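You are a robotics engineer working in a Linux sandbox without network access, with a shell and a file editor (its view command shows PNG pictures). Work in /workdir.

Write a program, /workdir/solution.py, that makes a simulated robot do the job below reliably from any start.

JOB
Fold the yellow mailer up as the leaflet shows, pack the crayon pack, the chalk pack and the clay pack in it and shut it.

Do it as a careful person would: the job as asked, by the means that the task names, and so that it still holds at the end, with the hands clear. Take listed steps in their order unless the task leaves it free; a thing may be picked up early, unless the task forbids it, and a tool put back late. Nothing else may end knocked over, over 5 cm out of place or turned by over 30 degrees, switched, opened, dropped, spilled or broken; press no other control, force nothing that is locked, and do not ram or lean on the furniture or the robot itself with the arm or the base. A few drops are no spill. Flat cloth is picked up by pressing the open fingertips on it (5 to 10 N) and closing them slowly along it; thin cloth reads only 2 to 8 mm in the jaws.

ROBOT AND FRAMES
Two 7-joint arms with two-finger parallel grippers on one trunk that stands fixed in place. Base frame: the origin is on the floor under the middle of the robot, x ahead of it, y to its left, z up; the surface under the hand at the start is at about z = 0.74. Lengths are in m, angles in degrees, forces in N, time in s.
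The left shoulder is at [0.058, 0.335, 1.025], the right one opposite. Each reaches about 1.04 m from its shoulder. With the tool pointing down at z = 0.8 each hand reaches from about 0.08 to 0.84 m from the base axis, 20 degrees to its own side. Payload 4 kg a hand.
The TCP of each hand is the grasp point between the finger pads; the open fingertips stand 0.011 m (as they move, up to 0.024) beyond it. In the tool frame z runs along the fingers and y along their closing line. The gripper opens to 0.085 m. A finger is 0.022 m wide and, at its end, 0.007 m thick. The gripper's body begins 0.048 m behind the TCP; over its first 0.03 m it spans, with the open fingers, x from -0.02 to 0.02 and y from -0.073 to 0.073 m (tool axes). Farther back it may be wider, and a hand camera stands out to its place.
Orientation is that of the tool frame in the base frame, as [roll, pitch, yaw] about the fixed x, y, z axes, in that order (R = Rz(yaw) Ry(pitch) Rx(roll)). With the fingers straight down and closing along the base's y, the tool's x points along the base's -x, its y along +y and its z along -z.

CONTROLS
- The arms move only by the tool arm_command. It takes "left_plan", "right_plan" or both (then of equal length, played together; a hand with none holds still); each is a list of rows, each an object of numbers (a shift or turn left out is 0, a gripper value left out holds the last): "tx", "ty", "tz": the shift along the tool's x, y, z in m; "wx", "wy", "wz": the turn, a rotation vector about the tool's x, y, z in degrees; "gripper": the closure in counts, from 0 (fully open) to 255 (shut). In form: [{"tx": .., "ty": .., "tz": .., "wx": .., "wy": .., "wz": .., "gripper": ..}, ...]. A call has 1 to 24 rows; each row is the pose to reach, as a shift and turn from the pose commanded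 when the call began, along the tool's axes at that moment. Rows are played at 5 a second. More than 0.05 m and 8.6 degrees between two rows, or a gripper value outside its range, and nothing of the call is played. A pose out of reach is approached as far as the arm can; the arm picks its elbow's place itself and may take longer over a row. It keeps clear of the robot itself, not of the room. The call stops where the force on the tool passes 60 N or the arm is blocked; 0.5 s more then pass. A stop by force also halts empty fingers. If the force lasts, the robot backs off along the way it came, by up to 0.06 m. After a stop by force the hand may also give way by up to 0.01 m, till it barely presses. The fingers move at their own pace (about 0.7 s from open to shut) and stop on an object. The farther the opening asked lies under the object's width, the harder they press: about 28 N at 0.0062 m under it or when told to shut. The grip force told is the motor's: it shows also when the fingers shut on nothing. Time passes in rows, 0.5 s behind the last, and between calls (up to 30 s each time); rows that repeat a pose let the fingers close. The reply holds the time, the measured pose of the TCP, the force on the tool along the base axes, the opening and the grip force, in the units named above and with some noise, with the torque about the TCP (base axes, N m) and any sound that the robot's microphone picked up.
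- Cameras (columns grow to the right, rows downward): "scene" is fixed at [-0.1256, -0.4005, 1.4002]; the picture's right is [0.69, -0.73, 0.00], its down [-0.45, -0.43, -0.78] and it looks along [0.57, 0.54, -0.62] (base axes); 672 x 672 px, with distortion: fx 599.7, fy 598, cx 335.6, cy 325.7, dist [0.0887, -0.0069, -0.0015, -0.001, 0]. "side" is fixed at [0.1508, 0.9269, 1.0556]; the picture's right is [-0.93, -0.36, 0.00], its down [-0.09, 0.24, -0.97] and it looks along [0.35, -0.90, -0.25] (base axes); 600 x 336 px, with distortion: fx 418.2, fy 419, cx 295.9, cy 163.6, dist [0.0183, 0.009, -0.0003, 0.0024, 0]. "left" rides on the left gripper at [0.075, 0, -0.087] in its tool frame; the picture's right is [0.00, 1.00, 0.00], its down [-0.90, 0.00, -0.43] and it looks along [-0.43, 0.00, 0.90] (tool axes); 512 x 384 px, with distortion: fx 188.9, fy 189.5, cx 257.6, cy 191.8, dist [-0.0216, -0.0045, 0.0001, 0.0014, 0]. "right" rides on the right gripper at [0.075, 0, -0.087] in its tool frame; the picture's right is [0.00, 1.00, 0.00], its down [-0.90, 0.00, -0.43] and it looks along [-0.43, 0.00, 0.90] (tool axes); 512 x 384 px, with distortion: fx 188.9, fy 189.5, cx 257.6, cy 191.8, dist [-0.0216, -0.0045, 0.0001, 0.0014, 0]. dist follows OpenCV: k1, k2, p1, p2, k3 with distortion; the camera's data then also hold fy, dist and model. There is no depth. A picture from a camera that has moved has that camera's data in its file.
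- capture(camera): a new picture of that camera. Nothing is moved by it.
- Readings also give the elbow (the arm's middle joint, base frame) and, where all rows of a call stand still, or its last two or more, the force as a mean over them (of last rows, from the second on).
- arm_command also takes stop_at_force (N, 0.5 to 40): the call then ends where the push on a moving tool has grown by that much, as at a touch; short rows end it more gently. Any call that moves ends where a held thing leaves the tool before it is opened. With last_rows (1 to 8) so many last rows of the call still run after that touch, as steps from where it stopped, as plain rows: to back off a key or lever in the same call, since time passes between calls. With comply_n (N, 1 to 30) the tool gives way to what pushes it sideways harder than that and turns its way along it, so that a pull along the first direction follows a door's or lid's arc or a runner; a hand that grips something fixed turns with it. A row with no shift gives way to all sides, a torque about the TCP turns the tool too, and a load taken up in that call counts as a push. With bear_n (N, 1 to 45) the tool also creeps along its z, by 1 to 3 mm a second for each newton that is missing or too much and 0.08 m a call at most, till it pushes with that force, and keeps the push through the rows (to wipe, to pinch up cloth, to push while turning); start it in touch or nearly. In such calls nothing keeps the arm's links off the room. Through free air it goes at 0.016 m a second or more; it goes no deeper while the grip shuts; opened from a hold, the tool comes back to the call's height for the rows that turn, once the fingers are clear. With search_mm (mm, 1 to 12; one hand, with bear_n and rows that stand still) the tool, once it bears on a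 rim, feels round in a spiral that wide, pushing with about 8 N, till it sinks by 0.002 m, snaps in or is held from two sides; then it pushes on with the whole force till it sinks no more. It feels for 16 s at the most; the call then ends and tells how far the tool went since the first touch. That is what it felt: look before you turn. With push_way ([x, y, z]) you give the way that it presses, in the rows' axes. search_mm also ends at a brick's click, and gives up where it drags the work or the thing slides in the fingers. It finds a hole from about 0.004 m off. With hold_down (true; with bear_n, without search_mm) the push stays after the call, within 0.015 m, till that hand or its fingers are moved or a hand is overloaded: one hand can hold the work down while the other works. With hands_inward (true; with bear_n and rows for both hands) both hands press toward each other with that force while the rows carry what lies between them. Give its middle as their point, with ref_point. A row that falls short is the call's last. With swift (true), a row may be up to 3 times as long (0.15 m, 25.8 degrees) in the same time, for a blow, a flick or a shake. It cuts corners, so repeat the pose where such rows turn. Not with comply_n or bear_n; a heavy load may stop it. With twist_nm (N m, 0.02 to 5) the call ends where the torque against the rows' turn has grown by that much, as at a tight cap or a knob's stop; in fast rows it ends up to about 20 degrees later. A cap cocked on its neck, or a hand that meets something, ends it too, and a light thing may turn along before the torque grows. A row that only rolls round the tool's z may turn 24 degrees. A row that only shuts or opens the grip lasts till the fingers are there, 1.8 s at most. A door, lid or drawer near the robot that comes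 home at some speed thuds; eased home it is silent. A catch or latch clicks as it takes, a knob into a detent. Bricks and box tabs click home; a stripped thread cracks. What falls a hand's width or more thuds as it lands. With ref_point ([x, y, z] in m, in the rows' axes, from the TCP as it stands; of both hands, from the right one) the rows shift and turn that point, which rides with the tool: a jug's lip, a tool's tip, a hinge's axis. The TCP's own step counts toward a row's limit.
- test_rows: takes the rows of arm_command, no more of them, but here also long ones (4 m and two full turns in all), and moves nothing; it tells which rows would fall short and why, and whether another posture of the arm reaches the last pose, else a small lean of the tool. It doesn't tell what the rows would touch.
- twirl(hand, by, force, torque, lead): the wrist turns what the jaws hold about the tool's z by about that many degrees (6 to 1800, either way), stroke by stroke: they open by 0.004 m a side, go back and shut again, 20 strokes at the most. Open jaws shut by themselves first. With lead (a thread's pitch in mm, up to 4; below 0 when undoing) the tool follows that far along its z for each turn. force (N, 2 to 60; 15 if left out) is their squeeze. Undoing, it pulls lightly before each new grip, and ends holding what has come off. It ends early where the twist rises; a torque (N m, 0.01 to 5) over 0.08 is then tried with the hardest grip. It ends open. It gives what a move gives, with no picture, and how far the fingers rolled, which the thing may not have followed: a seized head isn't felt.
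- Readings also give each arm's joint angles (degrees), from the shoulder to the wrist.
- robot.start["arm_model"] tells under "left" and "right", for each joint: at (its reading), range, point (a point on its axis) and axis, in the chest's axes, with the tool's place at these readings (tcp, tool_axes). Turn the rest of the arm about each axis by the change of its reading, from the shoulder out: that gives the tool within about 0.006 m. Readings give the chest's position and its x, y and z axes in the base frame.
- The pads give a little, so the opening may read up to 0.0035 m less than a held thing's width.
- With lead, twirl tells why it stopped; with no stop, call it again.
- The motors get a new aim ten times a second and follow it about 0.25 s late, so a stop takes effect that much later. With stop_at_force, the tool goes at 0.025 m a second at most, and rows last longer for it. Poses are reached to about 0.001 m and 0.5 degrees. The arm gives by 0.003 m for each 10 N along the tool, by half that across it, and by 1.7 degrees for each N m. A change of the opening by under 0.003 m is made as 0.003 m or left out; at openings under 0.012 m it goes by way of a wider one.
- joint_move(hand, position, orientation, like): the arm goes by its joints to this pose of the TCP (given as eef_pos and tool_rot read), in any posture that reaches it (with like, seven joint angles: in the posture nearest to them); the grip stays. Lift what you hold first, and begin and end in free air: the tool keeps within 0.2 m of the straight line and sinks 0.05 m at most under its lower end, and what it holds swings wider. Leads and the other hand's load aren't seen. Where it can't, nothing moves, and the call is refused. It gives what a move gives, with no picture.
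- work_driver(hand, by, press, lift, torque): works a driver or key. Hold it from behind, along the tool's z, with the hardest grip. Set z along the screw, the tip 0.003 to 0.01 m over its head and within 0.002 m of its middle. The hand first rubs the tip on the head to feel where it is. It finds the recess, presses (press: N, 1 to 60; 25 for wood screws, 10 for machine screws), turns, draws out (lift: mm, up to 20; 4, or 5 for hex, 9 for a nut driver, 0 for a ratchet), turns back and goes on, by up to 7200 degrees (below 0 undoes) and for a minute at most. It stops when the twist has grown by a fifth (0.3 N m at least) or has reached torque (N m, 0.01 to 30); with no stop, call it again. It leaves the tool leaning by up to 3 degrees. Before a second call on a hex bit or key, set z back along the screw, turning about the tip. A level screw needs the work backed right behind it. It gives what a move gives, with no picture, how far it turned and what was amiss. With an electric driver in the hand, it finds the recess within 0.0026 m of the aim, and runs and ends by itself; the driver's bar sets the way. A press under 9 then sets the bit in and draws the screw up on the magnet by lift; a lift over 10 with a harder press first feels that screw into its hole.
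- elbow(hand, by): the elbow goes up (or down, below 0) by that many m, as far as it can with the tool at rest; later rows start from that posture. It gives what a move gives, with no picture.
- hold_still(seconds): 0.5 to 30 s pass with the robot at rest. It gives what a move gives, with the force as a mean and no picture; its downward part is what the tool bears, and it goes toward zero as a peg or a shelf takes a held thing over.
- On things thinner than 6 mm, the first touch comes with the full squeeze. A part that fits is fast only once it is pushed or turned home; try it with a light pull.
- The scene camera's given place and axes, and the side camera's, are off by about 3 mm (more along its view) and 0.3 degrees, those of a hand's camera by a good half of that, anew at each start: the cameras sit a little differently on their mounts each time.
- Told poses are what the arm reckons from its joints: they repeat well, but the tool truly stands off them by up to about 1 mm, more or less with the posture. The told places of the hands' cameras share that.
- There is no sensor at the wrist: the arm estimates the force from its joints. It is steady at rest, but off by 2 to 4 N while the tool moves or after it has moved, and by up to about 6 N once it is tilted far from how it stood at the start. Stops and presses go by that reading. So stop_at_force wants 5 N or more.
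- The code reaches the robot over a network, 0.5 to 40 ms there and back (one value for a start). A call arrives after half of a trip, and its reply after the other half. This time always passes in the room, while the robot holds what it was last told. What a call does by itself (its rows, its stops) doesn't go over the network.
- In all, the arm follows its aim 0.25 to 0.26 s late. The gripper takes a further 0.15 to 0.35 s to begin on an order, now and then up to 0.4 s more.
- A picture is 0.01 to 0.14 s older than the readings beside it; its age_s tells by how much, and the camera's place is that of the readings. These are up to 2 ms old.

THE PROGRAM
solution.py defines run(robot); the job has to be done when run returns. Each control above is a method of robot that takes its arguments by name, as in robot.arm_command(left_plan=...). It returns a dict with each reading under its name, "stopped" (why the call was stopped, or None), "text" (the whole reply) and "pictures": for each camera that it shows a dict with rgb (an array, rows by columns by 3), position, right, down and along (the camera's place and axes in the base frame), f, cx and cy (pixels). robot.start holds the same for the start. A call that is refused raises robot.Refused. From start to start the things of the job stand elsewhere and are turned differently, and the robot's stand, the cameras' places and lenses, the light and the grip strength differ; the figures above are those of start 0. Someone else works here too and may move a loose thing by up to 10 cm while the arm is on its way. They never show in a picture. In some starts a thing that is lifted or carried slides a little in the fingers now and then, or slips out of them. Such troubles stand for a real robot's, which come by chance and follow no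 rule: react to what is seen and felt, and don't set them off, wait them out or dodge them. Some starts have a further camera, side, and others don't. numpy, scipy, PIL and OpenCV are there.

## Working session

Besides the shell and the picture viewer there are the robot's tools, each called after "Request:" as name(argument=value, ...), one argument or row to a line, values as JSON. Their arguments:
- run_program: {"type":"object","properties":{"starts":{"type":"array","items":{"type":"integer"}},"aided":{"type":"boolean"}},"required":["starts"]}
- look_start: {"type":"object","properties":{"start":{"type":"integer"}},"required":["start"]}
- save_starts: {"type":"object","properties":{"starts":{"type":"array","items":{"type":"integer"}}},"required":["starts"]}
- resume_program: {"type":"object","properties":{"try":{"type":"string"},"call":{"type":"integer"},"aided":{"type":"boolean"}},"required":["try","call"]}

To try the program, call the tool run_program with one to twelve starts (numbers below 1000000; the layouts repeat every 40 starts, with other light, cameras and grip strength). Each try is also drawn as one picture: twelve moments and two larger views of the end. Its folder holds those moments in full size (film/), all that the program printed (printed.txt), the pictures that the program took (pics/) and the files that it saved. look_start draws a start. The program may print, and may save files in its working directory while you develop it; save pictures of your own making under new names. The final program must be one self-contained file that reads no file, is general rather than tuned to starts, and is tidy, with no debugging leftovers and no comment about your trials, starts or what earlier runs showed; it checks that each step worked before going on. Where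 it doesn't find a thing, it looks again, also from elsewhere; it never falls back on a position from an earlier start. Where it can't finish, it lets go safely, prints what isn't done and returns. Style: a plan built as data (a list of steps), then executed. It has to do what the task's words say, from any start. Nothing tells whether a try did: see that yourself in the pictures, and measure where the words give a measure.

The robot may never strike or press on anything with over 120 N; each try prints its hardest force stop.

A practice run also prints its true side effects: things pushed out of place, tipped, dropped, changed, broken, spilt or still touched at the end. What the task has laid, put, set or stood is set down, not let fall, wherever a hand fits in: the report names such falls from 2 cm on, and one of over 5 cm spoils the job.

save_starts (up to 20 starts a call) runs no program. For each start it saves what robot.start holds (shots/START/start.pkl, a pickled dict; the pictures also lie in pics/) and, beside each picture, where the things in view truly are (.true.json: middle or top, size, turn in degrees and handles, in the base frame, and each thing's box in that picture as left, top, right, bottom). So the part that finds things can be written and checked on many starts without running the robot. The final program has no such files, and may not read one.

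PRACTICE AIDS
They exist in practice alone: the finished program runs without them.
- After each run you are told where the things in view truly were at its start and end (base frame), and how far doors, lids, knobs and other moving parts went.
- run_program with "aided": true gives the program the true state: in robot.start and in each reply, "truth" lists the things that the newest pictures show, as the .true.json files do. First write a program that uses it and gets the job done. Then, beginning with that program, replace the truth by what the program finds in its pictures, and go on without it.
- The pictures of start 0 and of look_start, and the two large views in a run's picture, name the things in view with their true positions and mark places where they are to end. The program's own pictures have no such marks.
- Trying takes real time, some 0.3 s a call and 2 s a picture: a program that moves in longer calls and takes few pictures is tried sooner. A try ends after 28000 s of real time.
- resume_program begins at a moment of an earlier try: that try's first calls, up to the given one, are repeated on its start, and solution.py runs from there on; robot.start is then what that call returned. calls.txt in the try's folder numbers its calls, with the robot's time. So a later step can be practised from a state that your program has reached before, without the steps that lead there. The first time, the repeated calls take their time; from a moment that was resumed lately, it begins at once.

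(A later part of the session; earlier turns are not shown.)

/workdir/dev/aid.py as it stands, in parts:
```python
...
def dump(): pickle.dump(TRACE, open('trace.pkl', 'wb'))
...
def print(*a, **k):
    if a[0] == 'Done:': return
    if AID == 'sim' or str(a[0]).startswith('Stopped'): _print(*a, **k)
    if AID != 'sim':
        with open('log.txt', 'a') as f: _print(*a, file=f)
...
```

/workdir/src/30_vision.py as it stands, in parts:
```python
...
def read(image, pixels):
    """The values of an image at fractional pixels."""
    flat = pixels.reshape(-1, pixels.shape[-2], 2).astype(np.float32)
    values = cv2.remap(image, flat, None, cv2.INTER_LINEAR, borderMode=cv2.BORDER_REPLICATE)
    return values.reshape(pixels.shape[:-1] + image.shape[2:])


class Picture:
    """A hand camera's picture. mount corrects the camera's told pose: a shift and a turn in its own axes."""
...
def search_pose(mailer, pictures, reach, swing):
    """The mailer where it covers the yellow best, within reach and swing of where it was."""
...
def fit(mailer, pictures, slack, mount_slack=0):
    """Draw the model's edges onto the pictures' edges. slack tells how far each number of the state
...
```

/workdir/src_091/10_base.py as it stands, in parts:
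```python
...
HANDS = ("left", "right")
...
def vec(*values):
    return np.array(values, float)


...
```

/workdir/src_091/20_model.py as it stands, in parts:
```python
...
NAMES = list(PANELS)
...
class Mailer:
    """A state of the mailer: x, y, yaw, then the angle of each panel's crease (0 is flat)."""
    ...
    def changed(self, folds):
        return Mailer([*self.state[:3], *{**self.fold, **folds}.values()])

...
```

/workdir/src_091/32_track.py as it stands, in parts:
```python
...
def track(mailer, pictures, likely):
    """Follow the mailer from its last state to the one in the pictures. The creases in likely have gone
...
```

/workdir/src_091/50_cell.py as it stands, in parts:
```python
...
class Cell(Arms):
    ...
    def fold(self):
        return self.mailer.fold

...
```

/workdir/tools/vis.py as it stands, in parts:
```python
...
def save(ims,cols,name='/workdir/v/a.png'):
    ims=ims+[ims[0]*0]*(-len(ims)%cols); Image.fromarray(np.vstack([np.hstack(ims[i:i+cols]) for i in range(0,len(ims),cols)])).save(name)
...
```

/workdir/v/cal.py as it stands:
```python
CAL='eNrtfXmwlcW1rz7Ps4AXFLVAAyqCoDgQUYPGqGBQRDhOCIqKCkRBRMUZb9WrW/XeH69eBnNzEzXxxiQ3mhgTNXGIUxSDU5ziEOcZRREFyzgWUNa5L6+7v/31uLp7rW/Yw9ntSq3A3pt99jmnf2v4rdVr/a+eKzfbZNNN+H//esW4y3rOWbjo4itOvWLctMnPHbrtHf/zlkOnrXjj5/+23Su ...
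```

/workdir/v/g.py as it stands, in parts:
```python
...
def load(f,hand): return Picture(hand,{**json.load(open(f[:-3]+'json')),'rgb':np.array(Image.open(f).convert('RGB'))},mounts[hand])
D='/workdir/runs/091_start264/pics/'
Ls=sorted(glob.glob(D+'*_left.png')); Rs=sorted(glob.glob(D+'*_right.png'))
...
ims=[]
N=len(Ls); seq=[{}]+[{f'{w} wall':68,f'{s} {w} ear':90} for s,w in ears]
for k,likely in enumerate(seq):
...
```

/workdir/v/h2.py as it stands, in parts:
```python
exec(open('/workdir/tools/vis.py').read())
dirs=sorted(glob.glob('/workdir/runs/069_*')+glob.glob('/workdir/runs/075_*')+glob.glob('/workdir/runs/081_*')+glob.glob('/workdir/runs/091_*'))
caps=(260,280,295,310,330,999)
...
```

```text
truly, at the end (base frame, m): yellow mailer middle [0.46, 0.132, 0.741], turned -95.0 degrees; crayon pack middle [0.469, 0.178, 0.751], turned -7.0 degrees; yellow mailer inside top [0.464, 0.132, 0.743], turned -95.0 degrees; chalk pack middle [0.46, 0.083, 0.751], turned -2.0 degrees; clay pack middle [0.463, 0.133, 0.751], turned -5.0 degrees; yellow mailer left wall top middle [0.469, 0.222, 0.8], turned to 94.3 degrees (shut 90.0, open 0.0); yellow mailer right wall top middle [0.452, 0.042, 0.8], turned to 94.0 degrees (shut 90.0, open 0.0); yellow mailer left lid wing middle [0.469, 0.212, 0.777], turned to 93.6 degrees (shut 90.0, open 0.0); yellow mailer right lid wing middle [0.455, 0.051, 0.777], turned to 93.3 degrees (shut 90.0, open 0.0); yellow mailer left outer wall middle [0.469, 0.225, 0.771], turned to 89.6 degrees (shut 90.0, open 0.0); yellow mailer left inner wall middle [0.468, 0.218, 0.771], turned to 85.0 degrees (shut 90.0, open 0.0); yellow mailer left front ear middle [0.441, 0.224, 0.77], turned to 89.4 degrees (shut 90.0, open 0.0);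 yellow mailer right outer wall middle [0.452, 0.039, 0.771], turned to 89.6 degrees (shut 90.0, open 0.0); yellow mailer right inner wall middle [0.453, 0.046, 0.771], turned to 85.3 degrees (shut 90.0, open 0.0); yellow mailer right front ear middle [0.424, 0.045, 0.77], turned to 89.4 degrees (shut 90.0, open 0.0); yellow mailer left back ear middle [0.495, 0.219, 0.769], turned to 89.4 degrees (shut 90.0, open 0.0)
truly, parts that move: yellow mailer front wall turns from 90 (shut) to 0 (open) degrees: 0 at the start, 0 to 145.5 on the way, 89.1 at the end; yellow mailer back wall turns from 90 (shut) to 0 (open) degrees: -0 at the start, -0 to 144.2 on the way, 91.3 at the end; yellow mailer left outer wall turns from 90 (shut) to 0 (open) degrees: -0 at the start, -0.1 to 90.5 on the way, 89.6 at the end; yellow mailer left front ear turns from 90 (shut) to 0 (open) degrees: -0 at the start, -22.7 to 172 on the way, 89.4 at the end; yellow mailer left back ear turns from 90 (shut) to 0 (open) degrees: 0 at the start, -14.3 to 172 on the way, 89.4 at the end; yellow mailer left wall top turns from 90 (shut) to 0 (open) degrees: -0 at the start, -0 to 110.9 on the way, 94.3 at the end; yellow mailer right outer wall turns from 90 (shut) to 0 (open) degrees: -0 at the start, -0.1 to 96.9 on the way, 89.6 at the end; yellow mailer right front ear turns from 90 (shut) to 0 (open) degrees: -0 at the start, -22.7 to 172 on the way, 89.4 at the end
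Done: lay the blank straight
Done: crease the right inner wall
Done: crease the left inner wall
Done: crease the tuck flap
Done: bring the front wall onto the table
Done: crease the front wall
Done: fold the front wall up
Done: bring the tuck flap within reach
Done: fold the back wall up
Done: bring the sides within reach
Done: fold the right front ear in
Done: fold the right back ear in
Done: fold the left front ear in
Done: fold the left back ear in
Done: push the walls upright
Done: roll the right side over
Done: lock the right side
Done: roll the left side over
Done: lock the left side
Done: press the sides' tops flat
Done: turn the wrists back
Done: bring the box near the packs
Done: fold the right wing in
Done: fold the left wing in
Done: pack the crayon pack
Done: push the crayon pack aside
Done: pack the chalk pack
Done: push the chalk pack aside
Done: pack the clay pack
Done: turn the wrists back
Done: fold the tuck flap
Done: shut the lid

start 312: the program ran to its end; ended at 711 s after 467 calls; force stops 0; side effects: none; picture: runs/092_start312/film.png
truly, at the start (base frame, m): yellow mailer middle [0.321, 0.157, 0.741], turned -91.0 degrees; crayon pack middle [0.309, -0.165, 0.753], turned -81.0 degrees; yellow mailer inside top [0.325, 0.157, 0.743], turned -91.0 degrees; chalk pack middle [0.389, -0.158, 0.753], turned -90.0 degrees; clay pack middle [0.469, -0.151, 0.753], turned -82.0 degrees; art goods tray middle [0.389, -0.158, 0.747], turned -85.0 degrees; yellow mailer left lid wing middle [0.478, 0.258, 0.741], turned to 0.0 degrees (shut 90.0, open 0.0); green plug middle [0.477, -0.327, 0.746], turned -90.0 degrees; yellow mailer lid middle [0.476, 0.155, 0.741], turned to -0.0 degrees (shut 90.0, open 0.0); yellow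 mailer left back ear middle [0.399, 0.267, 0.741], turned to 0.0 degrees (shut 90.0, open 0.0); mailer leaflet middle [0.728, 0.193, 0.873], turned -102.0 degrees; yellow mailer tuck flap middle [0.549, 0.153, 0.741], turned to -0.0 degrees (shut 90.0, open 0.0); green plug middle [0.477, -0.353, 0.746], turned -90.0 degrees; green lead middle [0.591, -0.34, 0.743]; yellow mailer back wall middle [0.399, 0.156, 0.741], turned to -0.0 degrees (shut 90.0, open 0.0); blue plug middle [0.477, -0.387, 0.746], turned -90.0 degrees
truly, at the end (base frame, m): yellow mailer middle [0.462, 0.131, 0.741], turned -95.0 degrees; crayon pack middle [0.47, 0.18, 0.751], turned -5.0 degrees; yellow mailer inside top [0.466, 0.131, 0.743], turned -95.0 degrees; chalk pack middle [0.46, 0.082, 0.751], turned -5.0 degrees; clay pack middle [0.464, 0.133, 0.751], turned -5.0 degrees; yellow mailer left wall top middle [0.47, 0.221, 0.8], turned to 94.3 degrees (shut 90.0, open 0.0); yellow mailer right wall top middle [0.455, 0.041, 0.8], turned to 93.9 degrees (shut 90.0, open 0.0); yellow mailer left lid wing middle [0.47, 0.211, 0.777], turned to 93.8 degrees (shut 90.0, open 0.0); yellow mailer right lid wing middle [0.457, 0.051, 0.777], turned to 93.4 degrees (shut 90.0, open 0.0); yellow mailer left outer wall middle [0.47, 0.224, 0.771], turned to 89.6 degrees (shut 90.0, open 0.0); yellow mailer right outer wall middle [0.454, 0.038, 0.771], turned to 89.6 degrees (shut 90.0, open 0.0); yellow mailer right front ear middle [0.427, 0.044, 0.77], turned to 89.4 degrees (shut 90.0, open 0.0); yellow mailer left inner wall middle [0.469, 0.217, 0.771], turned to 85.0 degrees (shut 90.0, open 0.0); yellow mailer left front ear middle [0.442, 0.223, 0.77], turned to 89.4 degrees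 (shut 90.0, open 0.0); yellow mailer right inner wall middle [0.455, 0.045, 0.771], turned to 85.4 degrees (shut 90.0, open 0.0); yellow mailer left back ear middle [0.497, 0.219, 0.769], turned to 89.4 degrees (shut 90.0, open 0.0)
truly, parts that move: yellow mailer left lid wing turns from 90 (shut) to 0 (open) degrees: 0 at the start, 0 to 172 on the way, 93.8 at the end; yellow mailer lid turns from 90 (shut) to 0 (open) degrees: -0 at the start, -12.7 to 91.5 on the way, 91.5 at the end; yellow mailer left back ear turns from 90 (shut) to 0 (open) degrees: 0 at the start, -14.8 to 172 on the way, 89.4 at the end; yellow mailer tuck flap turns from 90 (shut) to 0 (open) degrees: -0 at the start, -0 to 131.7 on the way, 88.1 at the end; yellow mailer back wall turns from 90 (shut) to 0 (open) degrees: -0 at the start, -0 to 144.4 on the way, 91.3 at the end; yellow mailer left wall top turns from 90 (shut) to 0 (open) degrees: -0 at the start, -0 to 111.5 on the way, 94.3 at the end; yellow mailer left outer wall turns from 90 (shut) to 0 (open) degrees: -0 at the start, -0.1 to 90.4 on the way, 89.6 at the end; yellow mailer left inner wall turns from 90 (shut) to 0 (open) degrees: -0 at the start, -0.1 to 108.6 on the way, 85 at the end
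Done: lay the blank straight
Done: crease the right inner wall
Done: crease the left inner wall
Done: crease the tuck flap
Done: bring the front wall onto the table
Done: crease the front wall
Done: fold the front wall up
Done: bring the tuck flap within reach
Done: fold the back wall up
Done: bring the sides within reach
Done: fold the right front ear in
Done: fold the right back ear in
Done: fold the left front ear in
Done: fold the left back ear in
Done: push the walls upright
Done: roll the right side over
Done: lock the right side
Done: roll the left side over
Done: lock the left side
Done: press the sides' tops flat
Done: turn the wrists back
Done: bring the box near the packs
Done: fold the right wing in
Done: fold the left wing in
Done: pack the crayon pack
Done: push the crayon pack aside
Done: pack the chalk pack
Done: push the chalk pack aside
Done: pack the clay pack
Done: turn the wrists back
Done: fold the tuck flap
Done: shut the lid

start 316: the program ran to its end; ended at 737 s after 482 calls; force stops 0; side effects: none; picture: runs/092_start316/film.png
truly, at the start (base frame, m): yellow mailer middle [0.319, 0.264, 0.741], turned -72.0 degrees; crayon pack middle [0.296, -0.095, 0.753], turned -90.0 degrees; yellow mailer inside top [0.323, 0.265, 0.743], turned -72.0 degrees; chalk pack middle [0.376, -0.1, 0.753], turned -99.0 degrees; clay pack middle [0.455, -0.105, 0.753], turned -91.0 degrees; yellow mailer lid middle [0.467, 0.311, 0.741], turned to -0.0 degrees (shut 90.0, open 0.0); yellow mailer left lid wing middle [0.436, 0.41, 0.741], turned to 0.0 degrees (shut 90.0, open 0.0); yellow mailer tuck flap middle [0.537, 0.333, 0.741], turned to -0.0 degrees (shut 90.0, open 0.0); yellow mailer back wall middle [0.394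, 0.288, 0.741], turned to -0.0 degrees (shut 90.0, open 0.0); art goods tray middle [0.376, -0.1, 0.747], turned -94.0 degrees; yellow mailer left back ear middle [0.359, 0.394, 0.741], turned to 0.0 degrees (shut 90.0, open 0.0); yellow mailer right lid wing middle [0.498, 0.213, 0.741], turned to 0.0 degrees (shut 90.0, open 0.0); yellow mailer right back ear middle [0.426, 0.182, 0.741], turned to 0.0 degrees (shut 90.0, open 0.0); yellow mailer left outer wall middle [0.282, 0.381, 0.741], turned to -0.0 degrees (shut 90.0, open 0.0); yellow mailer right inner wall middle [0.376, 0.085, 0.741], turned to -0.0 degrees (shut 90.0, open 0.0); mailer leaflet middle [0.749, 0.241, 0.873], turned -109.0 degrees
truly, at the end (base frame, m): yellow mailer middle [0.467, 0.134, 0.741], turned -96.0 degrees; crayon pack middle [0.473, 0.183, 0.751], turned -6.0 degrees; yellow mailer inside top [0.471, 0.134, 0.743], turned -96.0 degrees; chalk pack middle [0.464, 0.085, 0.751], turned -8.0 degrees; clay pack middle [0.47, 0.134, 0.751], turned -7.0 degrees; yellow mailer left wall top middle [0.476, 0.224, 0.8], turned to 94.6 degrees (shut 90.0, open 0.0); yellow mailer right wall top middle [0.458, 0.045, 0.8], turned to 93.9 degrees (shut 90.0, open 0.0); yellow mailer left lid wing middle [0.476, 0.214, 0.777], turned to 93.8 degrees (shut 90.0, open 0.0); yellow mailer right lid wing middle [0.46, 0.054, 0.777], turned to 93.4 degrees (shut 90.0, open 0.0); yellow mailer left outer wall middle [0.476, 0.227, 0.771], turned to 89.6 degrees (shut 90.0, open 0.0); yellow mailer left front ear middle [0.448, 0.227, 0.77], turned to 89.4 degrees (shut 90.0, open 0.0); yellow mailer left inner wall middle [0.475, 0.22, 0.771], turned to 84.7 degrees (shut 90.0, open 0.0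); yellow mailer right outer wall middle [0.458, 0.041, 0.771], turned to 89.5 degrees (shut 90.0, open 0.0); yellow mailer right inner wall middle [0.458, 0.048, 0.771], turned to 85.4 degrees (shut 90.0, open 0.0); yellow mailer right front ear middle [0.43, 0.047, 0.77], turned to 89.4 degrees (shut 90.0, open 0.0); yellow mailer left back ear middle [0.503, 0.221, 0.769], turned to 89.4 degrees (shut 90.0, open 0.0)
truly, parts that move: yellow mailer lid turns from 90 (shut) to 0 (open) degrees: -0 at the start, -13.9 to 91.5 on the way, 91.5 at the end; yellow mailer left lid wing turns from 90 (shut) to 0 (open) degrees: 0 at the start, 0 to 172 on the way, 93.8 at the end; yellow mailer tuck flap turns from 90 (shut) to 0 (open) degrees: -0 at the start, -0 to 125 on the way, 88.1 at the end; yellow mailer back wall turns from 90 (shut) to 0 (open) degrees: -0 at the start, -0 to 144.9 on the way, 91.3 at the end; yellow mailer left back ear turns from 90 (shut) to 0 (open) degrees: 0 at the start, -15.7 to 172 on the way, 89.4 at the end; yellow mailer right lid wing turns from 90 (shut) to 0 (open) degrees: 0 at the start, 0 to 172 on the way, 93.4 at the end; yellow mailer right back ear turns from 90 (shut) to 0 (open) degrees: 0 at the start, -15.8 to 172 on the way, 89.4 at the end; yellow mailer left outer wall turns from 90 (shut) to 0 (open) degrees: -0 at the start, -0.1 to 90.4 on the way, 89.6 at the end
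Done: lay the blank straight
Done: crease the right inner wall
Done: crease the left inner wall
Done: crease the tuck flap
Done: bring the front wall onto the table
Done: crease the front wall
Done: fold the front wall up
Done: bring the tuck flap within reach
Done: fold the back wall up
Done: bring the sides within reach
Done: fold the right front ear in
Done: fold the right back ear in
Done: fold the left front ear in
Done: fold the left back ear in
Done: push the walls upright
Done: roll the right side over
Done: lock the right side
Done: roll the left side over
Done: lock the left side
Done: press the sides' tops flat
Done: turn the wrists back
Done: bring the box near the packs
Done: fold the right wing in
Done: fold the left wing in
Done: pack the crayon pack
Done: push the crayon pack aside
Done: pack the chalk pack
Done: push the chalk pack aside
Done: pack the clay pack
Done: turn the wrists back
Done: fold the tuck flap
Done: shut the lid
```

```bash
cd /workdir; cp solution.py solution_092.py; cp -r src src_092; ls runs/092_start300/pics | tail -32 | grep png | tr '\n' ' '; echo; grep -n "" runs/092_start300/calls.txt | sed -n '255,345p' | cut -c1-170; cat v/x6.py; cat tools/cal.py
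```

```text
302_right.png 316_left.png 317_right.png 325_right.png 347_left.png 348_right.png 364_left.png 365_right.png 390_left.png 391_right.png 398_left.png 399_right.png 401_left.png 402_right.png 404_left.png 405_right.png 
255:255 372.4 s arm_command
256:256 374.1 s arm_command
257:257 376.0 s arm_command
258:258 377.7 s arm_command
259:259 379.4 s arm_command
260:260 380.9 s arm_command
261:261 381.0 s capture
262:262 381.0 s capture
263:263 382.9 s arm_command
264:264 384.2 s arm_command
265:265 385.6 s arm_command
266:266 386.5 s arm_command
267:267 387.9 s arm_command
268:268 391.9 s arm_command
269:269 395.0 s arm_command
270:270 396.9 s arm_command
271:271 400.6 s arm_command
272:272 404.5 s arm_command
273:273 406.4 s arm_command
274:274 408.4 s arm_command
275:275 408.4 s capture
276:276 408.5 s capture
277:277 411.6 s arm_command
278:278 412.8 s arm_command
279:279 415.8 s arm_command
280:280 418.1 s arm_command
281:281 419.6 s arm_command
282:282 420.8 s arm_command
283:283 421.7 s arm_command
284:284 421.7 s capture
285:285 424.6 s arm_command
286:286 426.3 s arm_command
287:287 428.0 s arm_command
288:288 430.0 s arm_command
289:289 431.1 s arm_command
290:290 433.5 s arm_command
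291:291 434.2 s arm_command
292:292 435.4 s arm_command
293:293 436.5 s arm_command
294:294 438.2 s arm_command
295:295 439.5 s arm_command
296:296 441.8 s arm_command
297:297 444.5 s arm_command
298:298 446.6 s arm_command
299:299 448.6 s arm_command
300:300 449.9 s arm_command
301:301 450.8 s arm_command
302:302 454.3 s arm_command
303:303 455.8 s arm_command
304:304 455.8 s capture
305:305 455.9 s capture
306:306 458.9 s arm_command
307:307 460.9 s arm_command
308:308 462.2 s arm_command
309:309 463.3 s arm_command
310:310 464.3 s arm_command
311:311 465.2 s arm_command
312:312 466.5 s arm_command
313:313 470.5 s arm_command
314:314 473.6 s arm_command
315:315 475.5 s arm_command
316:316 479.2 s arm_command
317:317 482.4 s arm_command
318:318 484.1 s arm_command
319:319 486.3 s arm_command
320:320 486.4 s capture
321:321 486.4 s capture
322:322 489.2 s arm_command
323:323 490.7 s arm_command
324:324 492.0 s arm_command
325:325 493.1 s arm_command
326:326 494.0 s arm_command
327:327 495.5 s arm_command
328:328 498.0 s arm_command
329:329 499.7 s arm_command
330:330 501.7 s arm_command
331:331 502.8 s arm_command
332:332 503.9 s arm_command
333:333 505.1 s arm_command
334:334 506.2 s arm_command
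335:335 507.9 s arm_command
336:336 509.2 s arm_command
337:337 511.5 s arm_command
338:338 514.6 s arm_command
339:339 516.7 s arm_command
340:340 518.7 s arm_command
341:341 520.0 s arm_command
342:342 520.9 s arm_command
343:343 524.1 s arm_command
344:344 525.8 s arm_command
345:345 525.8 s capture
def run(robot):
    cell = Cell(robot)
    mounts, edge, distance = pickle.loads(zlib.decompress(base64.b64decode(CAL)))
    cell.table = TableMap.__new__(TableMap); cell.table.edge, cell.table.distance = edge, np.array(distance, np.float32); cell.mounts.update({h: np.array(m) for h, m in mounts.items()})
    K = ('right outer wall', 'right wall top', 'right inner wall', 'front wall', 'back wall', 'right front ear', 'right back ear')
    def state():
        t0 = CLOCK[0] + 1; [_call(cell, 'capture', camera=c) and None for c in ()]; [cell.call('capture', camera=c) for c in ('scene', 'side', 'left', 'right')]; return true_state(cell, t0)
    names = [s.name for s in PLAN]; i = names.index(FIRST); j = names.index(LAST) + 1; f = {}
    for s in PLAN[:i]: f.update(s.likely); cell.berth = s.arguments[0] if s.act is drag else cell.berth
    t = state(); cell.mailer = Mailer(np.where(np.isfinite(t), t, Mailer(np.zeros(len(t))).changed(f).state)); cell.look({})
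    print('model', ' '.join(f"{SHORT[n]}={cell.fold[n]:.0f}" for n in K))
    def show(tag):
        t = state(); print(' ', cell.calls, tag, (t[:3] - cell.mailer.state[:3]).round(), ' '.join(f"{SHORT[n]}={t[2 + NAMES.index(n)]:.0f}" for n in K if np.isfinite(t[2 + NAMES.index(n)])), 'tip', cell.box.to_local(cell.fingertips(tag)).round(), 'R', cell.felt('right').round(), round(cell.opening('right')), 'L', cell.felt('left').round())
    mv = cell.move
    def move(hand, *way, **k):
        if hand == 'right' and SPLIT and 'stop_at_force' not in k and NOW['step'].startswith('roll'):
            for w in way: mv(hand, w, **k); show(hand)
        else: mv(hand, *way, **k); show(hand)
    if TRACED: cell.move = move
    try:
        for s in PLAN[i:j]: carry_out(cell, s)
    except Trouble as e: print('Stopped', e)
SPLIT, TRACED = False, True
"""tools/cal.py RUN : mounts and table map from the saved survey pictures of a final-build try -> v/cal.py"""
import sys,zlib,base64
exec(open('/workdir/tools/vis.py').read())
def load(f,hand,m=np.zeros(6)): return Picture(hand,{**json.load(open(f[:-3]+'json')),'rgb':np.array(Image.open(f).convert('RGB'))},m)
fs=[f for f in sorted(glob.glob(f'/workdir/runs/{sys.argv[1]}/pics/*.png')) if '/000_' not in f]
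P=[load(f,'left' if 'left' in f else 'right') for f in fs[:6]]
slack=np.pad(vec(10,10,5),(0,len(NAMES)-1))
b,q=fit(search_pose(Mailer([410,180,-90,*slack[3:]]),P[:2],280,180),P[:2],slack)
b,q=fit(b,P,slack,mount_slack=2.0); print(b.state[:3],q); T=TableMap(P)
m={p.hand:list(map(float,p.mount)) for p in P}
open('/workdir/v/cal.py','w').write("CAL='%s'\n"%base64.b64encode(zlib.compress(pickle.dumps((m,float(T.edge),np.clip(T.distance,-120,120).astype(int).tolist())),9)).decode())
```

View /workdir/runs/092_start300/film.png

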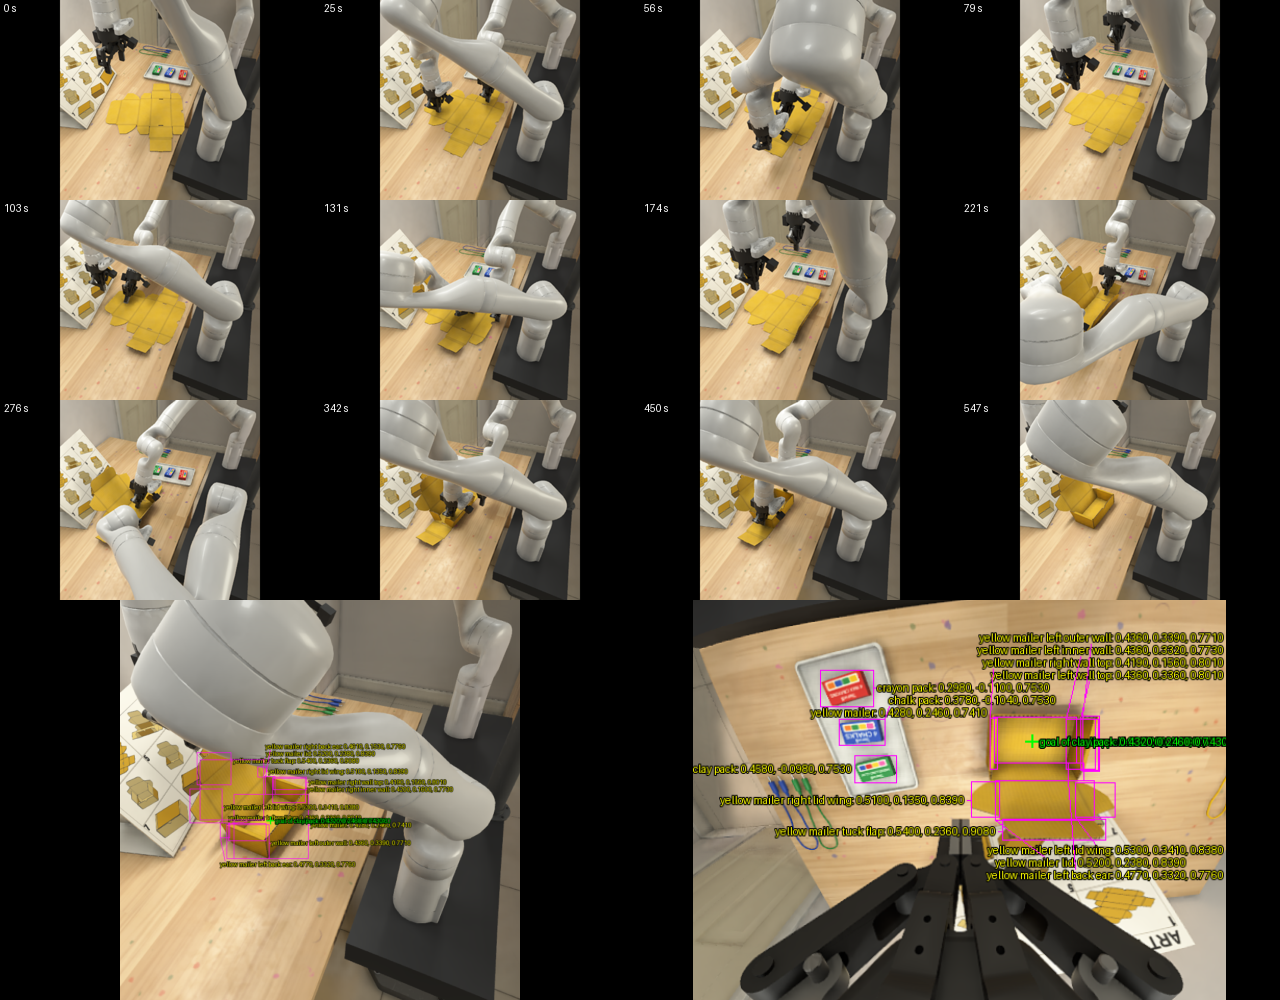

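```bash
cd /workdir; python3 tools/cal.py 092_start300; cat > v/g2.py <<'E'
exec(open('/workdir/tools/vis.py').read())
import zlib,base64
exec(open('/workdir/v/cal.py').read()); mounts=pickle.loads(zlib.decompress(base64.b64decode(CAL)))[0]
def load(f): hand='left' if 'left' in f else 'right'; return Picture(hand,{**json.load(open(f[:-3]+'json')),'rgb':np.array(Image.open(f).convert('RGB'))},mounts[hand])
D=f'/workdir/runs/092_start{sys.argv[1]}/pics/'
fs=sorted(glob.glob(D+'*.png')); print([f[len(D):] for f in fs if 230<int(f[len(D):][:3])<420])
ims=[]
for n in sys.argv[2:]:
    f=glob.glob(D+n+'_*.png')[0]; im=np.array(Image.open(f).convert('RGB'))
    im=im[50:260,60:340] if 'left' in f else im[50:260,200:480]
    im=cv2.resize(im,None,fx=1.6,fy=1.6,interpolation=cv2.INTER_CUBIC); cv2.putText(im,f[len(D):],(3,15),0,.5,(255,0,0)); ims.append(im)
save(ims,3)
E
python3 v/g2.py 300 302 317 325 347 348 365 390 391 399; cp v/a.png v/a300.png; python3 v/g2.py 280 302 2>&1 | head -1 
```

```text
[313.85 201.33 -68.55] 0.973361747469366
['236_left.png', '237_right.png', '251_left.png', '252_right.png', '267_left.png', '268_right.png', '284_left.png', '285_right.png', '301_left.png', '302_right.png', '316_left.png', '317_right.png', '325_right.png', '347_left.png', '348_right.png', '364_left.png', '365_right.png', '390_left.png', '391_right.png', '398_left.png', '399_right.png', '401_left.png', '402_right.png', '404_left.png', '405_right.png']
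['233_left.png', '234_right.png', '248_left.png', '249_right.png', '263_left.png', '264_right.png', '279_left.png', '280_right.png', '296_left.png', '297_right.png', '303_right.png', '312_left.png', '313_right.png', '319_right.png', '327_left.png', '328_right.png', '335_right.png', '355_left.png', '356_right.png', '371_left.png', '372_right.png', '398_left.png', '399_right.png', '405_left.png', '406_right.png', '411_left.png', '412_right.png']
```

View /workdir/v/a300.png

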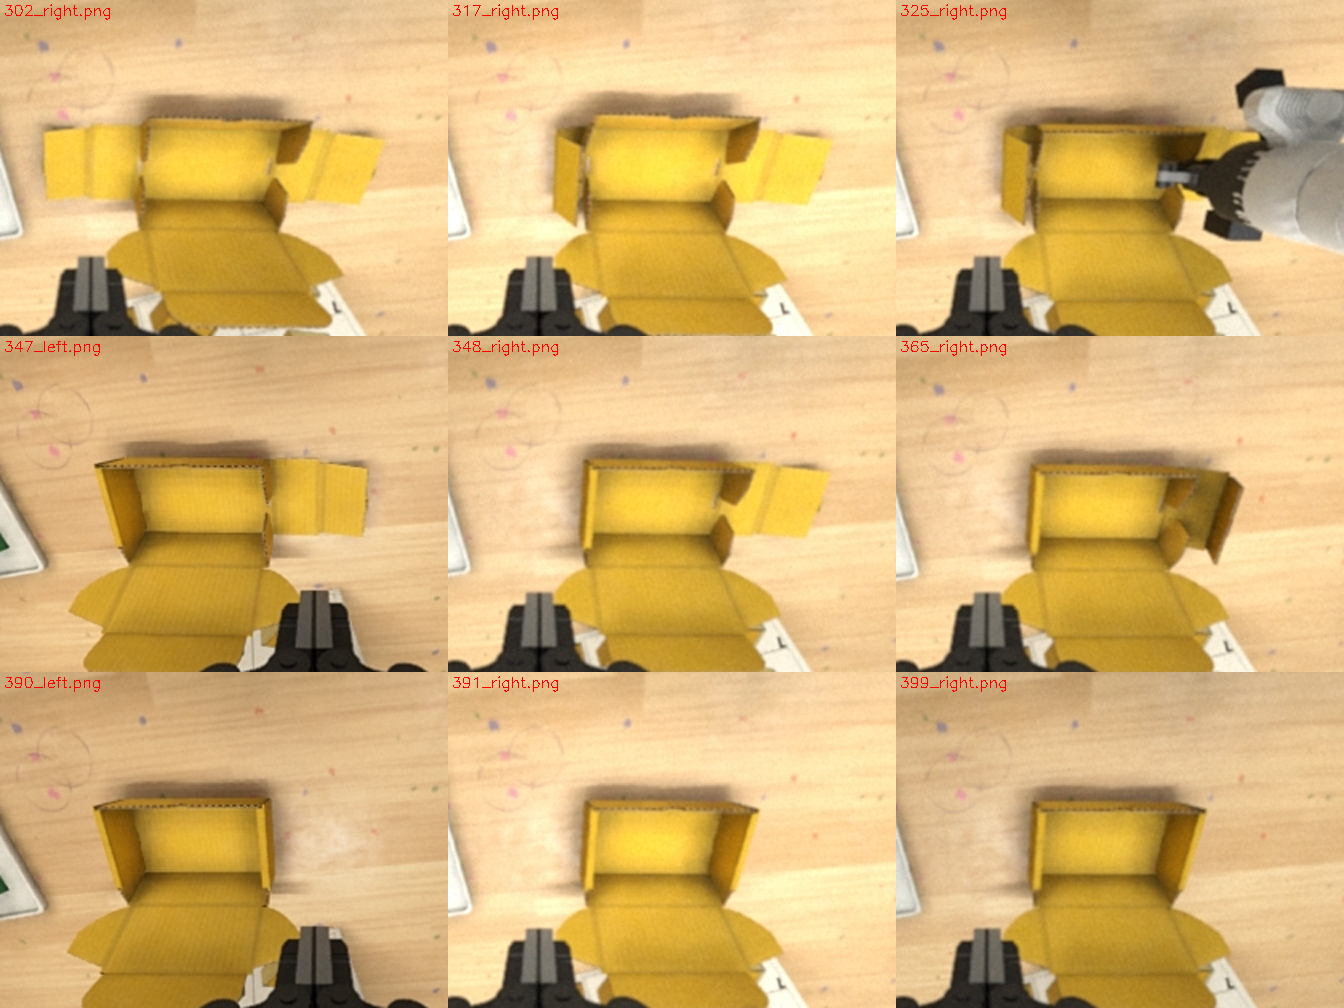

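```bash
cd /workdir; cat > v/g3.py <<'E'
exec(open('/workdir/tools/vis.py').read())
def load(f,m=None):
    hand='left' if 'left' in f else 'right'; return Picture(hand,{**json.load(open(f[:-3]+'json')),'rgb':np.array(Image.open(f).convert('RGB'))},np.zeros(6) if m is None else m[hand])
def one(d):
    cv2.setNumThreads(1)
    fs=[f for f in sorted(glob.glob(d+'/pics/*.png')) if '/000_' not in f]
    P=[load(f) for f in fs[:6]]; slack=np.pad(vec(10,10,5),(0,len(NAMES)-1))
    b,q=fit(search_pose(Mailer([410,180,-90,*slack[3:]]),P[:2],280,180),P[:2],slack); b,q=fit(b,P,slack,mount_slack=2.0); M={p.hand:p.mount for p in P}
    num=lambda f:int(f.split('/')[-1][:3])
    singles=[k for k in range(6,len(fs)) if 'right' in fs[k] and 'right' in fs[k-1]]
    k=singles[0]; out=[]
    m=Mailer([450,215,-95]+[0]*16).changed({'front wall':70,'back wall':70,'tuck flap':21,'left inner wall':22,'right inner wall':22,**{f'{s} {w} ear':90 for s in HANDS for w in ('front','back')}})
    K=['front wall','back wall','left front ear','left back ear']
    def say(tag,m,q): out.append(f"{tag} q{q:.2f} "+'/'.join(f'{m.fold[n]:.0f}' for n in K))
    m,q=track(m,[load(f,M) for f in fs[k-6:k-4]],{'front wall':70,'back wall':70}); say('ears',m,q); 
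    m,q=track(m,[load(f,M) for f in fs[k-4:k-2]],{'front wall':76,'back wall':76}); say('push',m,q)
    m,q=track(m,[load(f,M) for f in fs[k-2:k]],{'right outer wall':36,'right wall top':56,'right inner wall':25}); say('roll',m,q)
    S=dict(m=m.state,M=M,fs=fs,k=k)
    while 'right' in fs[k] and 'right' in fs[k-1]:
        likely={'front wall':87,'back wall':87}; sl=vec(10,10,5,*[12*(n in likely) for n in NAMES[1:]])
        f,q=fit(m.changed(likely),[load(fs[k],M)],sl); say(f'PINCH{num(fs[k])} {(f.state-m.state)[:3].round()}',f,q)
        m,q=track(m,[load(f,M) for f in fs[k+1:k+3]],{'right outer wall':90,'right wall top':93,'right inner wall':86,'front wall':88,'back wall':88}); say('lock',m,q); k+=3
    return d[-3:]+' '+' | '.join(out),S
from multiprocessing import Pool
dirs=sorted(glob.glob('/workdir/runs/091_*')+glob.glob('/workdir/runs/092_*')); dirs=[d for d in dirs if '091_start264' not in d]
R=Pool(4).map(one,dirs); print('\n'.join(r[0] for r in R)); pickle.dump({r[0][:3]:r[1] for r in R},open('/workdir/v/g3.pkl','wb'))
E
python3 v/g3.py; python3 v/g2.py 280 297 303 313 319 328 335 >/dev/null
```

```text
244 ears q0.95 57/54/91/92 | push q0.97 76/74/91/94 | roll q0.92 74/71/91/93 | PINCH293 [-1.  1. -0.] q0.88 84/86/91/93 | lock q0.94 86/88/91/94
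245 ears q0.98 55/54/91/92 | push q0.97 74/74/91/93 | roll q0.97 71/71/91/93 | PINCH277 [-1.  1. -0.] q0.88 81/88/91/93 | lock q0.93 89/89/90/94
252 ears q0.94 58/55/91/90 | push q0.91 75/75/90/91 | roll q0.89 72/72/89/91 | PINCH299 [ 0. -0.  0.] q0.67 83/83/89/91 | lock q0.92 82/86/88/92
262 ears q0.91 56/53/90/91 | push q0.91 74/73/90/91 | roll q0.92 72/71/90/91 | PINCH295 [-2. -1. -0.] q0.91 85/81/90/91 | lock q0.91 82/86/90/92
265 ears q0.96 56/55/90/91 | push q0.97 75/75/90/92 | roll q0.93 72/72/89/92 | PINCH282 [-2.  0.  0.] q0.93 85/85/89/92 | lock q0.95 90/88/88/92
266 ears q0.93 54/54/90/91 | push q0.95 72/73/89/91 | roll q0.92 71/70/88/91 | PINCH274 [-2. -0. -0.] q0.86 86/85/88/91 | lock q0.91 82/86/89/91
267 ears q0.91 56/56/90/91 | push q0.89 74/75/89/91 | roll q0.91 74/75/90/91 | PINCH282 [-2.  1.  0.] q0.75 85/87/90/91 | lock q0.92 82/89/88/92
270 ears q0.95 56/54/91/92 | push q0.96 75/73/91/93 | roll q0.95 71/70/91/93 | PINCH277 [-0. -0. -1.] q0.81 85/85/91/93 | lock q0.94 81/86/90/95
273 ears q0.95 55/55/91/91 | push q0.96 74/75/90/92 | roll q0.93 69/71/90/92 | PINCH275 [ 1.  1. -0.] q0.65 85/87/90/92 | lock q0.94 88/89/89/92
274 ears q0.95 55/54/90/92 | push q0.97 74/73/89/92 | roll q0.96 71/70/89/92 | PINCH276 [-1.  0. -0.] q0.93 81/86/89/92 | lock q0.93 90/88/89/92
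279 ears q0.94 57/53/91/93 | push q0.96 76/73/91/94 | roll q0.93 72/70/91/93 | PINCH286 [ 1. -1. -1.] q0.88 81/87/91/93 | lock q0.93 84/89/91/95
264 ears q0.91 58/55/90/89 | push q0.93 75/75/89/89 | roll q0.94 72/72/89/89 | PINCH284 [ 1.  0. -0.] q0.65 86/85/89/89 | lock q0.83 81/87/87/89
280 ears q0.95 57/54/90/92 | push q0.91 76/73/90/93 | roll q0.91 73/71/89/93 | PINCH303 [ 6. -0. -0.] q0.67 83/86/89/93 | lock q0.92 76/73/88/93 | PINCH319 [ 7. -1. -0.] q0.64 82/87/88/93 | lock q0.92 76/73/86/93 | PINCH335 [ 5.  0. -0.] q0.73 82/86/86/93 | lock q0.81 80/86/86/93
281 ears q0.91 56/55/89/91 | push q0.88 74/74/89/91 | roll q0.88 71/70/88/91 | PINCH293 [-2.  0. -0.] q0.75 87/85/88/91 | lock q0.90 82/86/88/91
283 ears q0.94 54/57/89/89 | push q0.93 73/76/89/89 | roll q0.88 69/73/89/89 | PINCH293 [-1.  1. -0.] q0.68 78/87/89/89 | lock q0.86 81/86/86/89
287 ears q0.94 56/53/90/93 | push q0.96 75/72/89/92 | roll q0.96 72/70/89/92 | PINCH310 [-2.  0. -1.] q0.88 85/84/89/92 | lock q0.92 82/85/89/92
289 ears q0.97 54/54/90/92 | push q0.91 73/74/89/94 | roll q0.91 70/70/88/93 | PINCH277 [-1.  1. -0.] q0.92 85/85/88/93 | lock q0.90 84/87/88/94
294 ears q0.96 55/54/90/92 | push q0.98 74/73/89/93 | roll q0.97 72/71/89/93 | PINCH277 [-1.  1.  0.] q0.93 85/85/89/93 | lock q0.93 82/87/89/94
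297 ears q0.96 57/55/91/93 | push q0.97 75/75/91/94 | roll q0.96 73/72/91/93 | PINCH292 [ 3. -0. -1.] q0.92 82/86/91/93 | lock q0.89 88/87/90/94
300 ears q0.92 74/70/90/92 | push q0.91 74/70/90/92 | roll q0.92 70/66/90/92 | PINCH325 [-4.  0. -1.] q0.55 82/82/90/92 | lock q0.90 82/61/89/92
308 ears q0.98 56/54/91/92 | push q0.96 74/73/91/93 | roll q0.97 72/71/91/94 | PINCH307 [-0.  0. -0.] q0.85 81/87/91/94 | lock q0.95 82/87/91/95
312 ears q0.93 55/55/91/92 | push q0.90 74/75/90/92 | roll q0.89 73/73/90/92 | PINCH285 [-0.  0. -0.] q0.74 84/85/90/92 | lock q0.87 84/87/90/92
316 ears q0.91 58/54/92/92 | push q0.92 76/74/91/93 | roll q0.92 73/72/91/93 | PINCH301 [ 0.  0. -0.] q0.74 86/86/91/93 | lock q0.96 91/87/91/94
```

View /workdir/v/a.png

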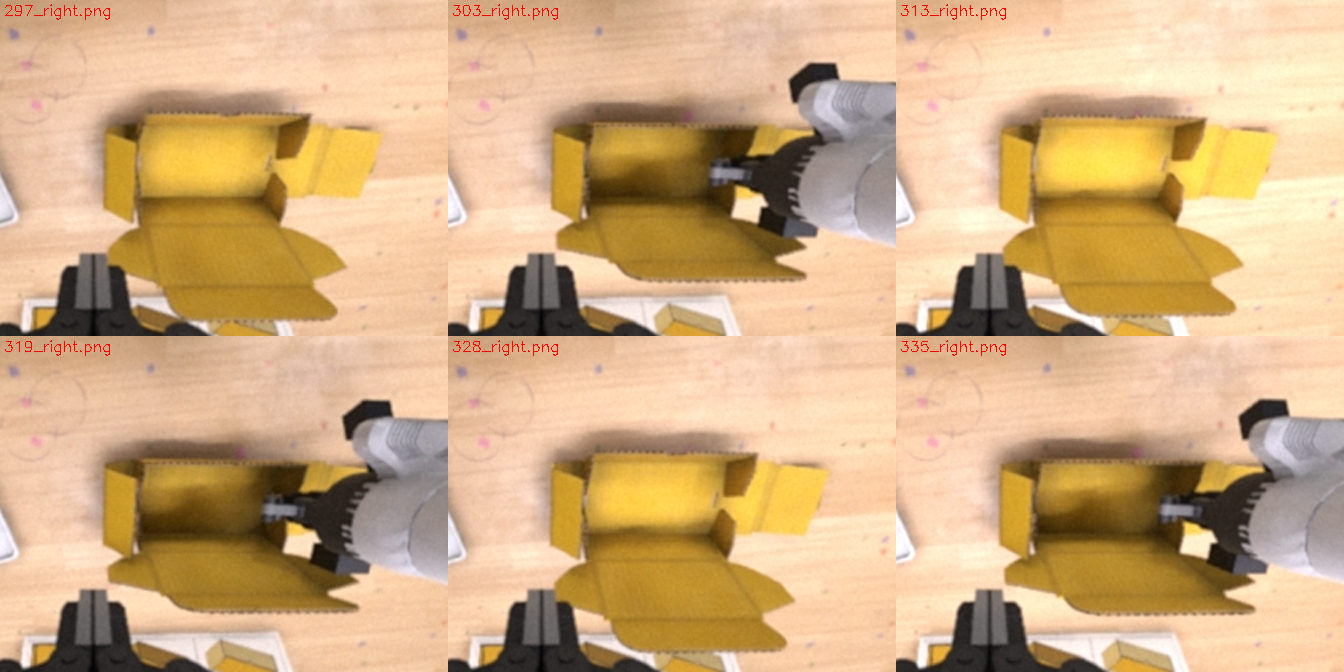

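```bash
cd /workdir; grep capture runs/092_start300/calls.txt | awk '{printf "%s ",$1}'; echo; cat dev/aid.py; cat tools/sub.py
```

```text
4 5 7 8 11 12 16 17 24 25 44 45 66 67 88 89 96 97 117 118 130 131 138 139 157 158 165 166 177 178 189 190 202 203 215 216 230 231 246 247 261 262 275 276 284 304 305 320 321 345 346 352 353 355 356 358 359 


# ================= PRACTICE ADD-ON (never in the final file) =================
import pickle, time, traceback, zlib, base64
np.set_printoptions(precision=1, suppress=True, linewidth=200)
AID = globals().get('AID', 'truth')   # 'truth': control by truth, 'vision': only log, 'sim': surrogate
TRUTH, LOG, TRACE, NOW = {}, [], [], dict(step='start')
SHORT = {n: ''.join(w[0] for w in n.split()) for n in NAMES[1:]}
SHORT.update({'lid': 'lid', 'tuck flap': 'tuck'})
_call, _look, _capture, _carry, _init = Arms.call, Cell.look, Cell.capture, carry_out, Arms.__init__
CLOCK = [0]
def absorb(rep):
    CLOCK[0] += 1
    tr = rep.get('truth')
    if tr:
        for t in (tr['things'] if isinstance(tr, dict) else tr): TRUTH[t['name']] = dict(t, at=CLOCK[0], n=len(LOG))
def init(self, robot): _init(self, robot); self.calls = globals().get('FIRST_CALL', 0); absorb(robot.start)
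def call(self, control, **a):
    r = _call(self, control, **a); absorb(r); self.calls += 1
    if r.get('stopped') or 'click' in r.get('text', '') or 'thud' in r.get('text', '') or 'out of reach' in r.get('text', ''):
        print(f"   [{self.calls}]", ' | '.join(l[:150] for l in r.get('text', '').split('\n') if any(k in l for k in ('stopped', 'heard', 'out of reach'))))
    if control != 'capture':
        TRACE.append(dict(n=self.calls, step=NOW['step'], who=[f.name for f in traceback.extract_stack()[-7:-1]], time=r.get('time'), text=r.get('text'), box=getattr(self, 'mailer', None) and self.mailer.state, hands=[h for h in HANDS if h + '_plan' in a], rows={h: a[h + '_plan'][-1] for h in HANDS if h + '_plan' in a},
            aim={h: tuple(self.aim[h]) for h in HANDS}, pose={h: tuple(self.measured(h)) for h in HANDS}, force={h: self.force(h) for h in HANDS}, q={h: self.reading[h + '_joint angles'] for h in HANDS}, elbow={h: self.reading[h + '_elbow'] for h in HANDS}, grip={h: self.reading[h + '_gripper_force'] for h in HANDS} if AID != 'sim' else 0)) if AID != 'sim' else 0
    if control == 'arm_command':
        for h in HANDS: NOW['peak'] = max(NOW.get('peak', 0), np.linalg.norm(self.force(h)))
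    return r
def true_state(cell, since):
    m = TRUTH['yellow mailer']; P = [[0, 0]]; Q = [m['centre'][:2]]
    for k, p in {'back wall': (0, 49), 'front wall': (0, -49), 'right outer wall': (93.4, 0), 'left outer wall': (-93.4, 0)}.items():
        t = TRUTH.get('yellow mailer ' + k)
        if t and t['at'] >= since and 'pivot' in t: P.append(p); Q.append(t['pivot'][:2])
    c = (np.array(Q) * 1000 - np.array(P) @ turn(Z, m['yaw'])[:2, :2].T).mean(0)
    f = [TRUTH['yellow mailer ' + n]['now'] if TRUTH.get('yellow mailer ' + n, {'at': -1})['at'] >= since else np.nan for n in NAMES[1:]]
    return np.array([*c, m['yaw'], *f])
def capture(self, hand):
    p = _capture(self, hand)
    LOG.append(dict(kind='pic', step=NOW['step'], hand=hand, data={**p.data, 'rgb': cv2.imencode('.png', np.asarray(p.data['rgb']))[1]}, mount=p.mount, tcp=tuple(self.measured(hand)), packs={k: TRUTH.get(k) for k in PACK_COLOURS}))
    return p
def look(self, likely):
    before = self.mailer; t0 = CLOCK[0]; prior = before.changed(likely); q = 1; cpu = time.time()
    if AID == 'sim': self.mailer = prior; self.park(); seen = None
    elif AID == 'truth':
        self.mailer = prior; self.contents = None; self.park(); t0 = CLOCK[0]; self.pictures = [self.capture(h) for h in HANDS]; self.call('capture', camera='scene'); seen, q = track(prior, self.pictures, likely)
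    else: _look(self, likely); seen = self.mailer; q = NOW['q']
    true = true_state(self, t0) if 'yellow mailer' in TRUTH else None
    LOG.append(dict(kind='look', step=NOW['step'], before=before.state, likely=dict(likely), true=true, seen=seen and seen.state, calls=self.calls))
    if AID != 'vision':
        s = np.where(np.isfinite(true), true, (seen or prior).state)
        if seen and q > 0.7 and np.abs(seen.state[:3] - true[:3]).max() < 2.5: s[:3] = seen.state[:3]
        self.mailer = Mailer(s)
    s = self.mailer.state; ref = s if true is None else np.where(np.isfinite(true), true, s)
    print(f"[{self.calls} {self.reading['time']:.0f}s F{NOW.pop('peak', 0):.0f}] {NOW['step']}:", ref[:3], ' '.join(f"{SHORT[n]}={a:.0f}" for n, a, b in zip(NAMES[1:], ref[3:], before.state[3:]) if abs(a - b) > 2.5),
          *([f"| q{q:.2f}", (seen.state - true)[:3], ' '.join(f"{SHORT[n]}{d:+.0f}" for n, d in zip(NAMES[1:], (seen.state - true)[3:]) if abs(d) > 4)] if seen and true is not None else []), flush=True)
    if 'e pack' in NOW['step'][6:] or 'k pack' in NOW['step'] or 'n pack' in NOW['step'] or 'y pack' in NOW['step']: print('    packs', *[np.r_[self.box.to_local(1000 * np.array(t['centre'])), wrap(t['yaw'] - self.box.yaw - 90, 180), t['tilt']].round() for t in map(TRUTH.get, PACK_COLOURS) if t])
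    if AID != 'sim': pickle.dump((LOG, self.table and vars(self.table)), open('log.pkl', 'wb')); dump()
def dump(): pickle.dump(TRACE, open('trace.pkl', 'wb'))
def carry_out(cell, step):
    NOW['step'] = step.name
    try: _carry(cell, step)
    except Trouble: raise
    except Exception: print('Stopped BUG', traceback.format_exc()[-900:]); raise
    finally: AID != 'sim' and dump()
Arms.call, Cell.look, Cell.capture, Arms.__init__ = call, look, capture, init
_print = print
def print(*a, **k):
    if a[0] == 'Done:': return
    if AID == 'sim' or str(a[0]).startswith('Stopped'): _print(*a, **k)
    if AID != 'sim':
        with open('log.txt', 'a') as f: _print(*a, file=f)
def resume(robot, first, last=None):
    """Go on from a moment of an earlier try, with the step whose name begins with first."""
    cell = Cell(robot); names = [s.name for s in PLAN]; i = next(k for k, n in enumerate(names) if n.startswith(first)); j = next(k for k, n in enumerate(names) if n.startswith(last)) + 1 if last else None
    f = {}
    for s in PLAN[:i]: f.update(s.likely); cell.berth = s.arguments[0] if s.act is drag else cell.berth
    if 'SAVED' not in globals(): m = TRUTH['yellow mailer']; cell.mailer = Mailer([1000 * m['centre'][0], 1000 * m['centre'][1], m['yaw']] + [0] * 16).changed(f)
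    cell.table = TableMap.__new__(TableMap); cell.table.edge = globals().get('EDGE', 230); cell.table.distance = np.full((290, 380), 99, np.float32); cell.table.distance[:, :int((globals().get('TRAY', -60) + 450) / 3)] = -9
    if 'SAVED' in globals():
        state, mounts, cell.table.edge, distance = pickle.loads(zlib.decompress(base64.b64decode(SAVED)))
        cell.mailer, cell.table.distance = Mailer(state), np.array(distance, np.float32); cell.mounts.update({h: np.array(m) for h, m in mounts.items()})
    try:
        cell.look({})
        for s in PLAN[i:j]: carry_out(cell, s)
    except Trouble as t: cell.let_go(); print('Stopped:', t)
    return cell
if AID == 'sim':
    def survey(cell):
        m = TRUTH['yellow mailer']; cell.mailer = Mailer([1000 * m['centre'][0], 1000 * m['centre'][1], m['yaw']] + [0] * 16)
    def find(self, name, pictures): t = TRUTH[name]; return [Pack(Frame(1000 * t['centre'][0], 1000 * t['centre'][1], t['yaw'] + 90), 5, 0)]
    Cell.find = find; Cell.capture = lambda s, h: None
_contents = contents
def contents(cell):
    new = cell.contents is None; r = _contents(cell)
    if new: print('    in box', {k[:3]: round(v) for k, v in r.items()})
    return r
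_track = track
def track(*a): r = _track(*a); NOW['q'] = r[1]; return r
def sub(f,a,b,n=1):
    f=f if '/' in f else __import__('glob').glob(f'/workdir/src/{f}*.py')[0]
    s=open(f).read(); assert a in s,(f,a); assert n==0 or s.count(a)==n,(f,a,s.count(a)); open(f,'w').write(s.replace(a,b))
```

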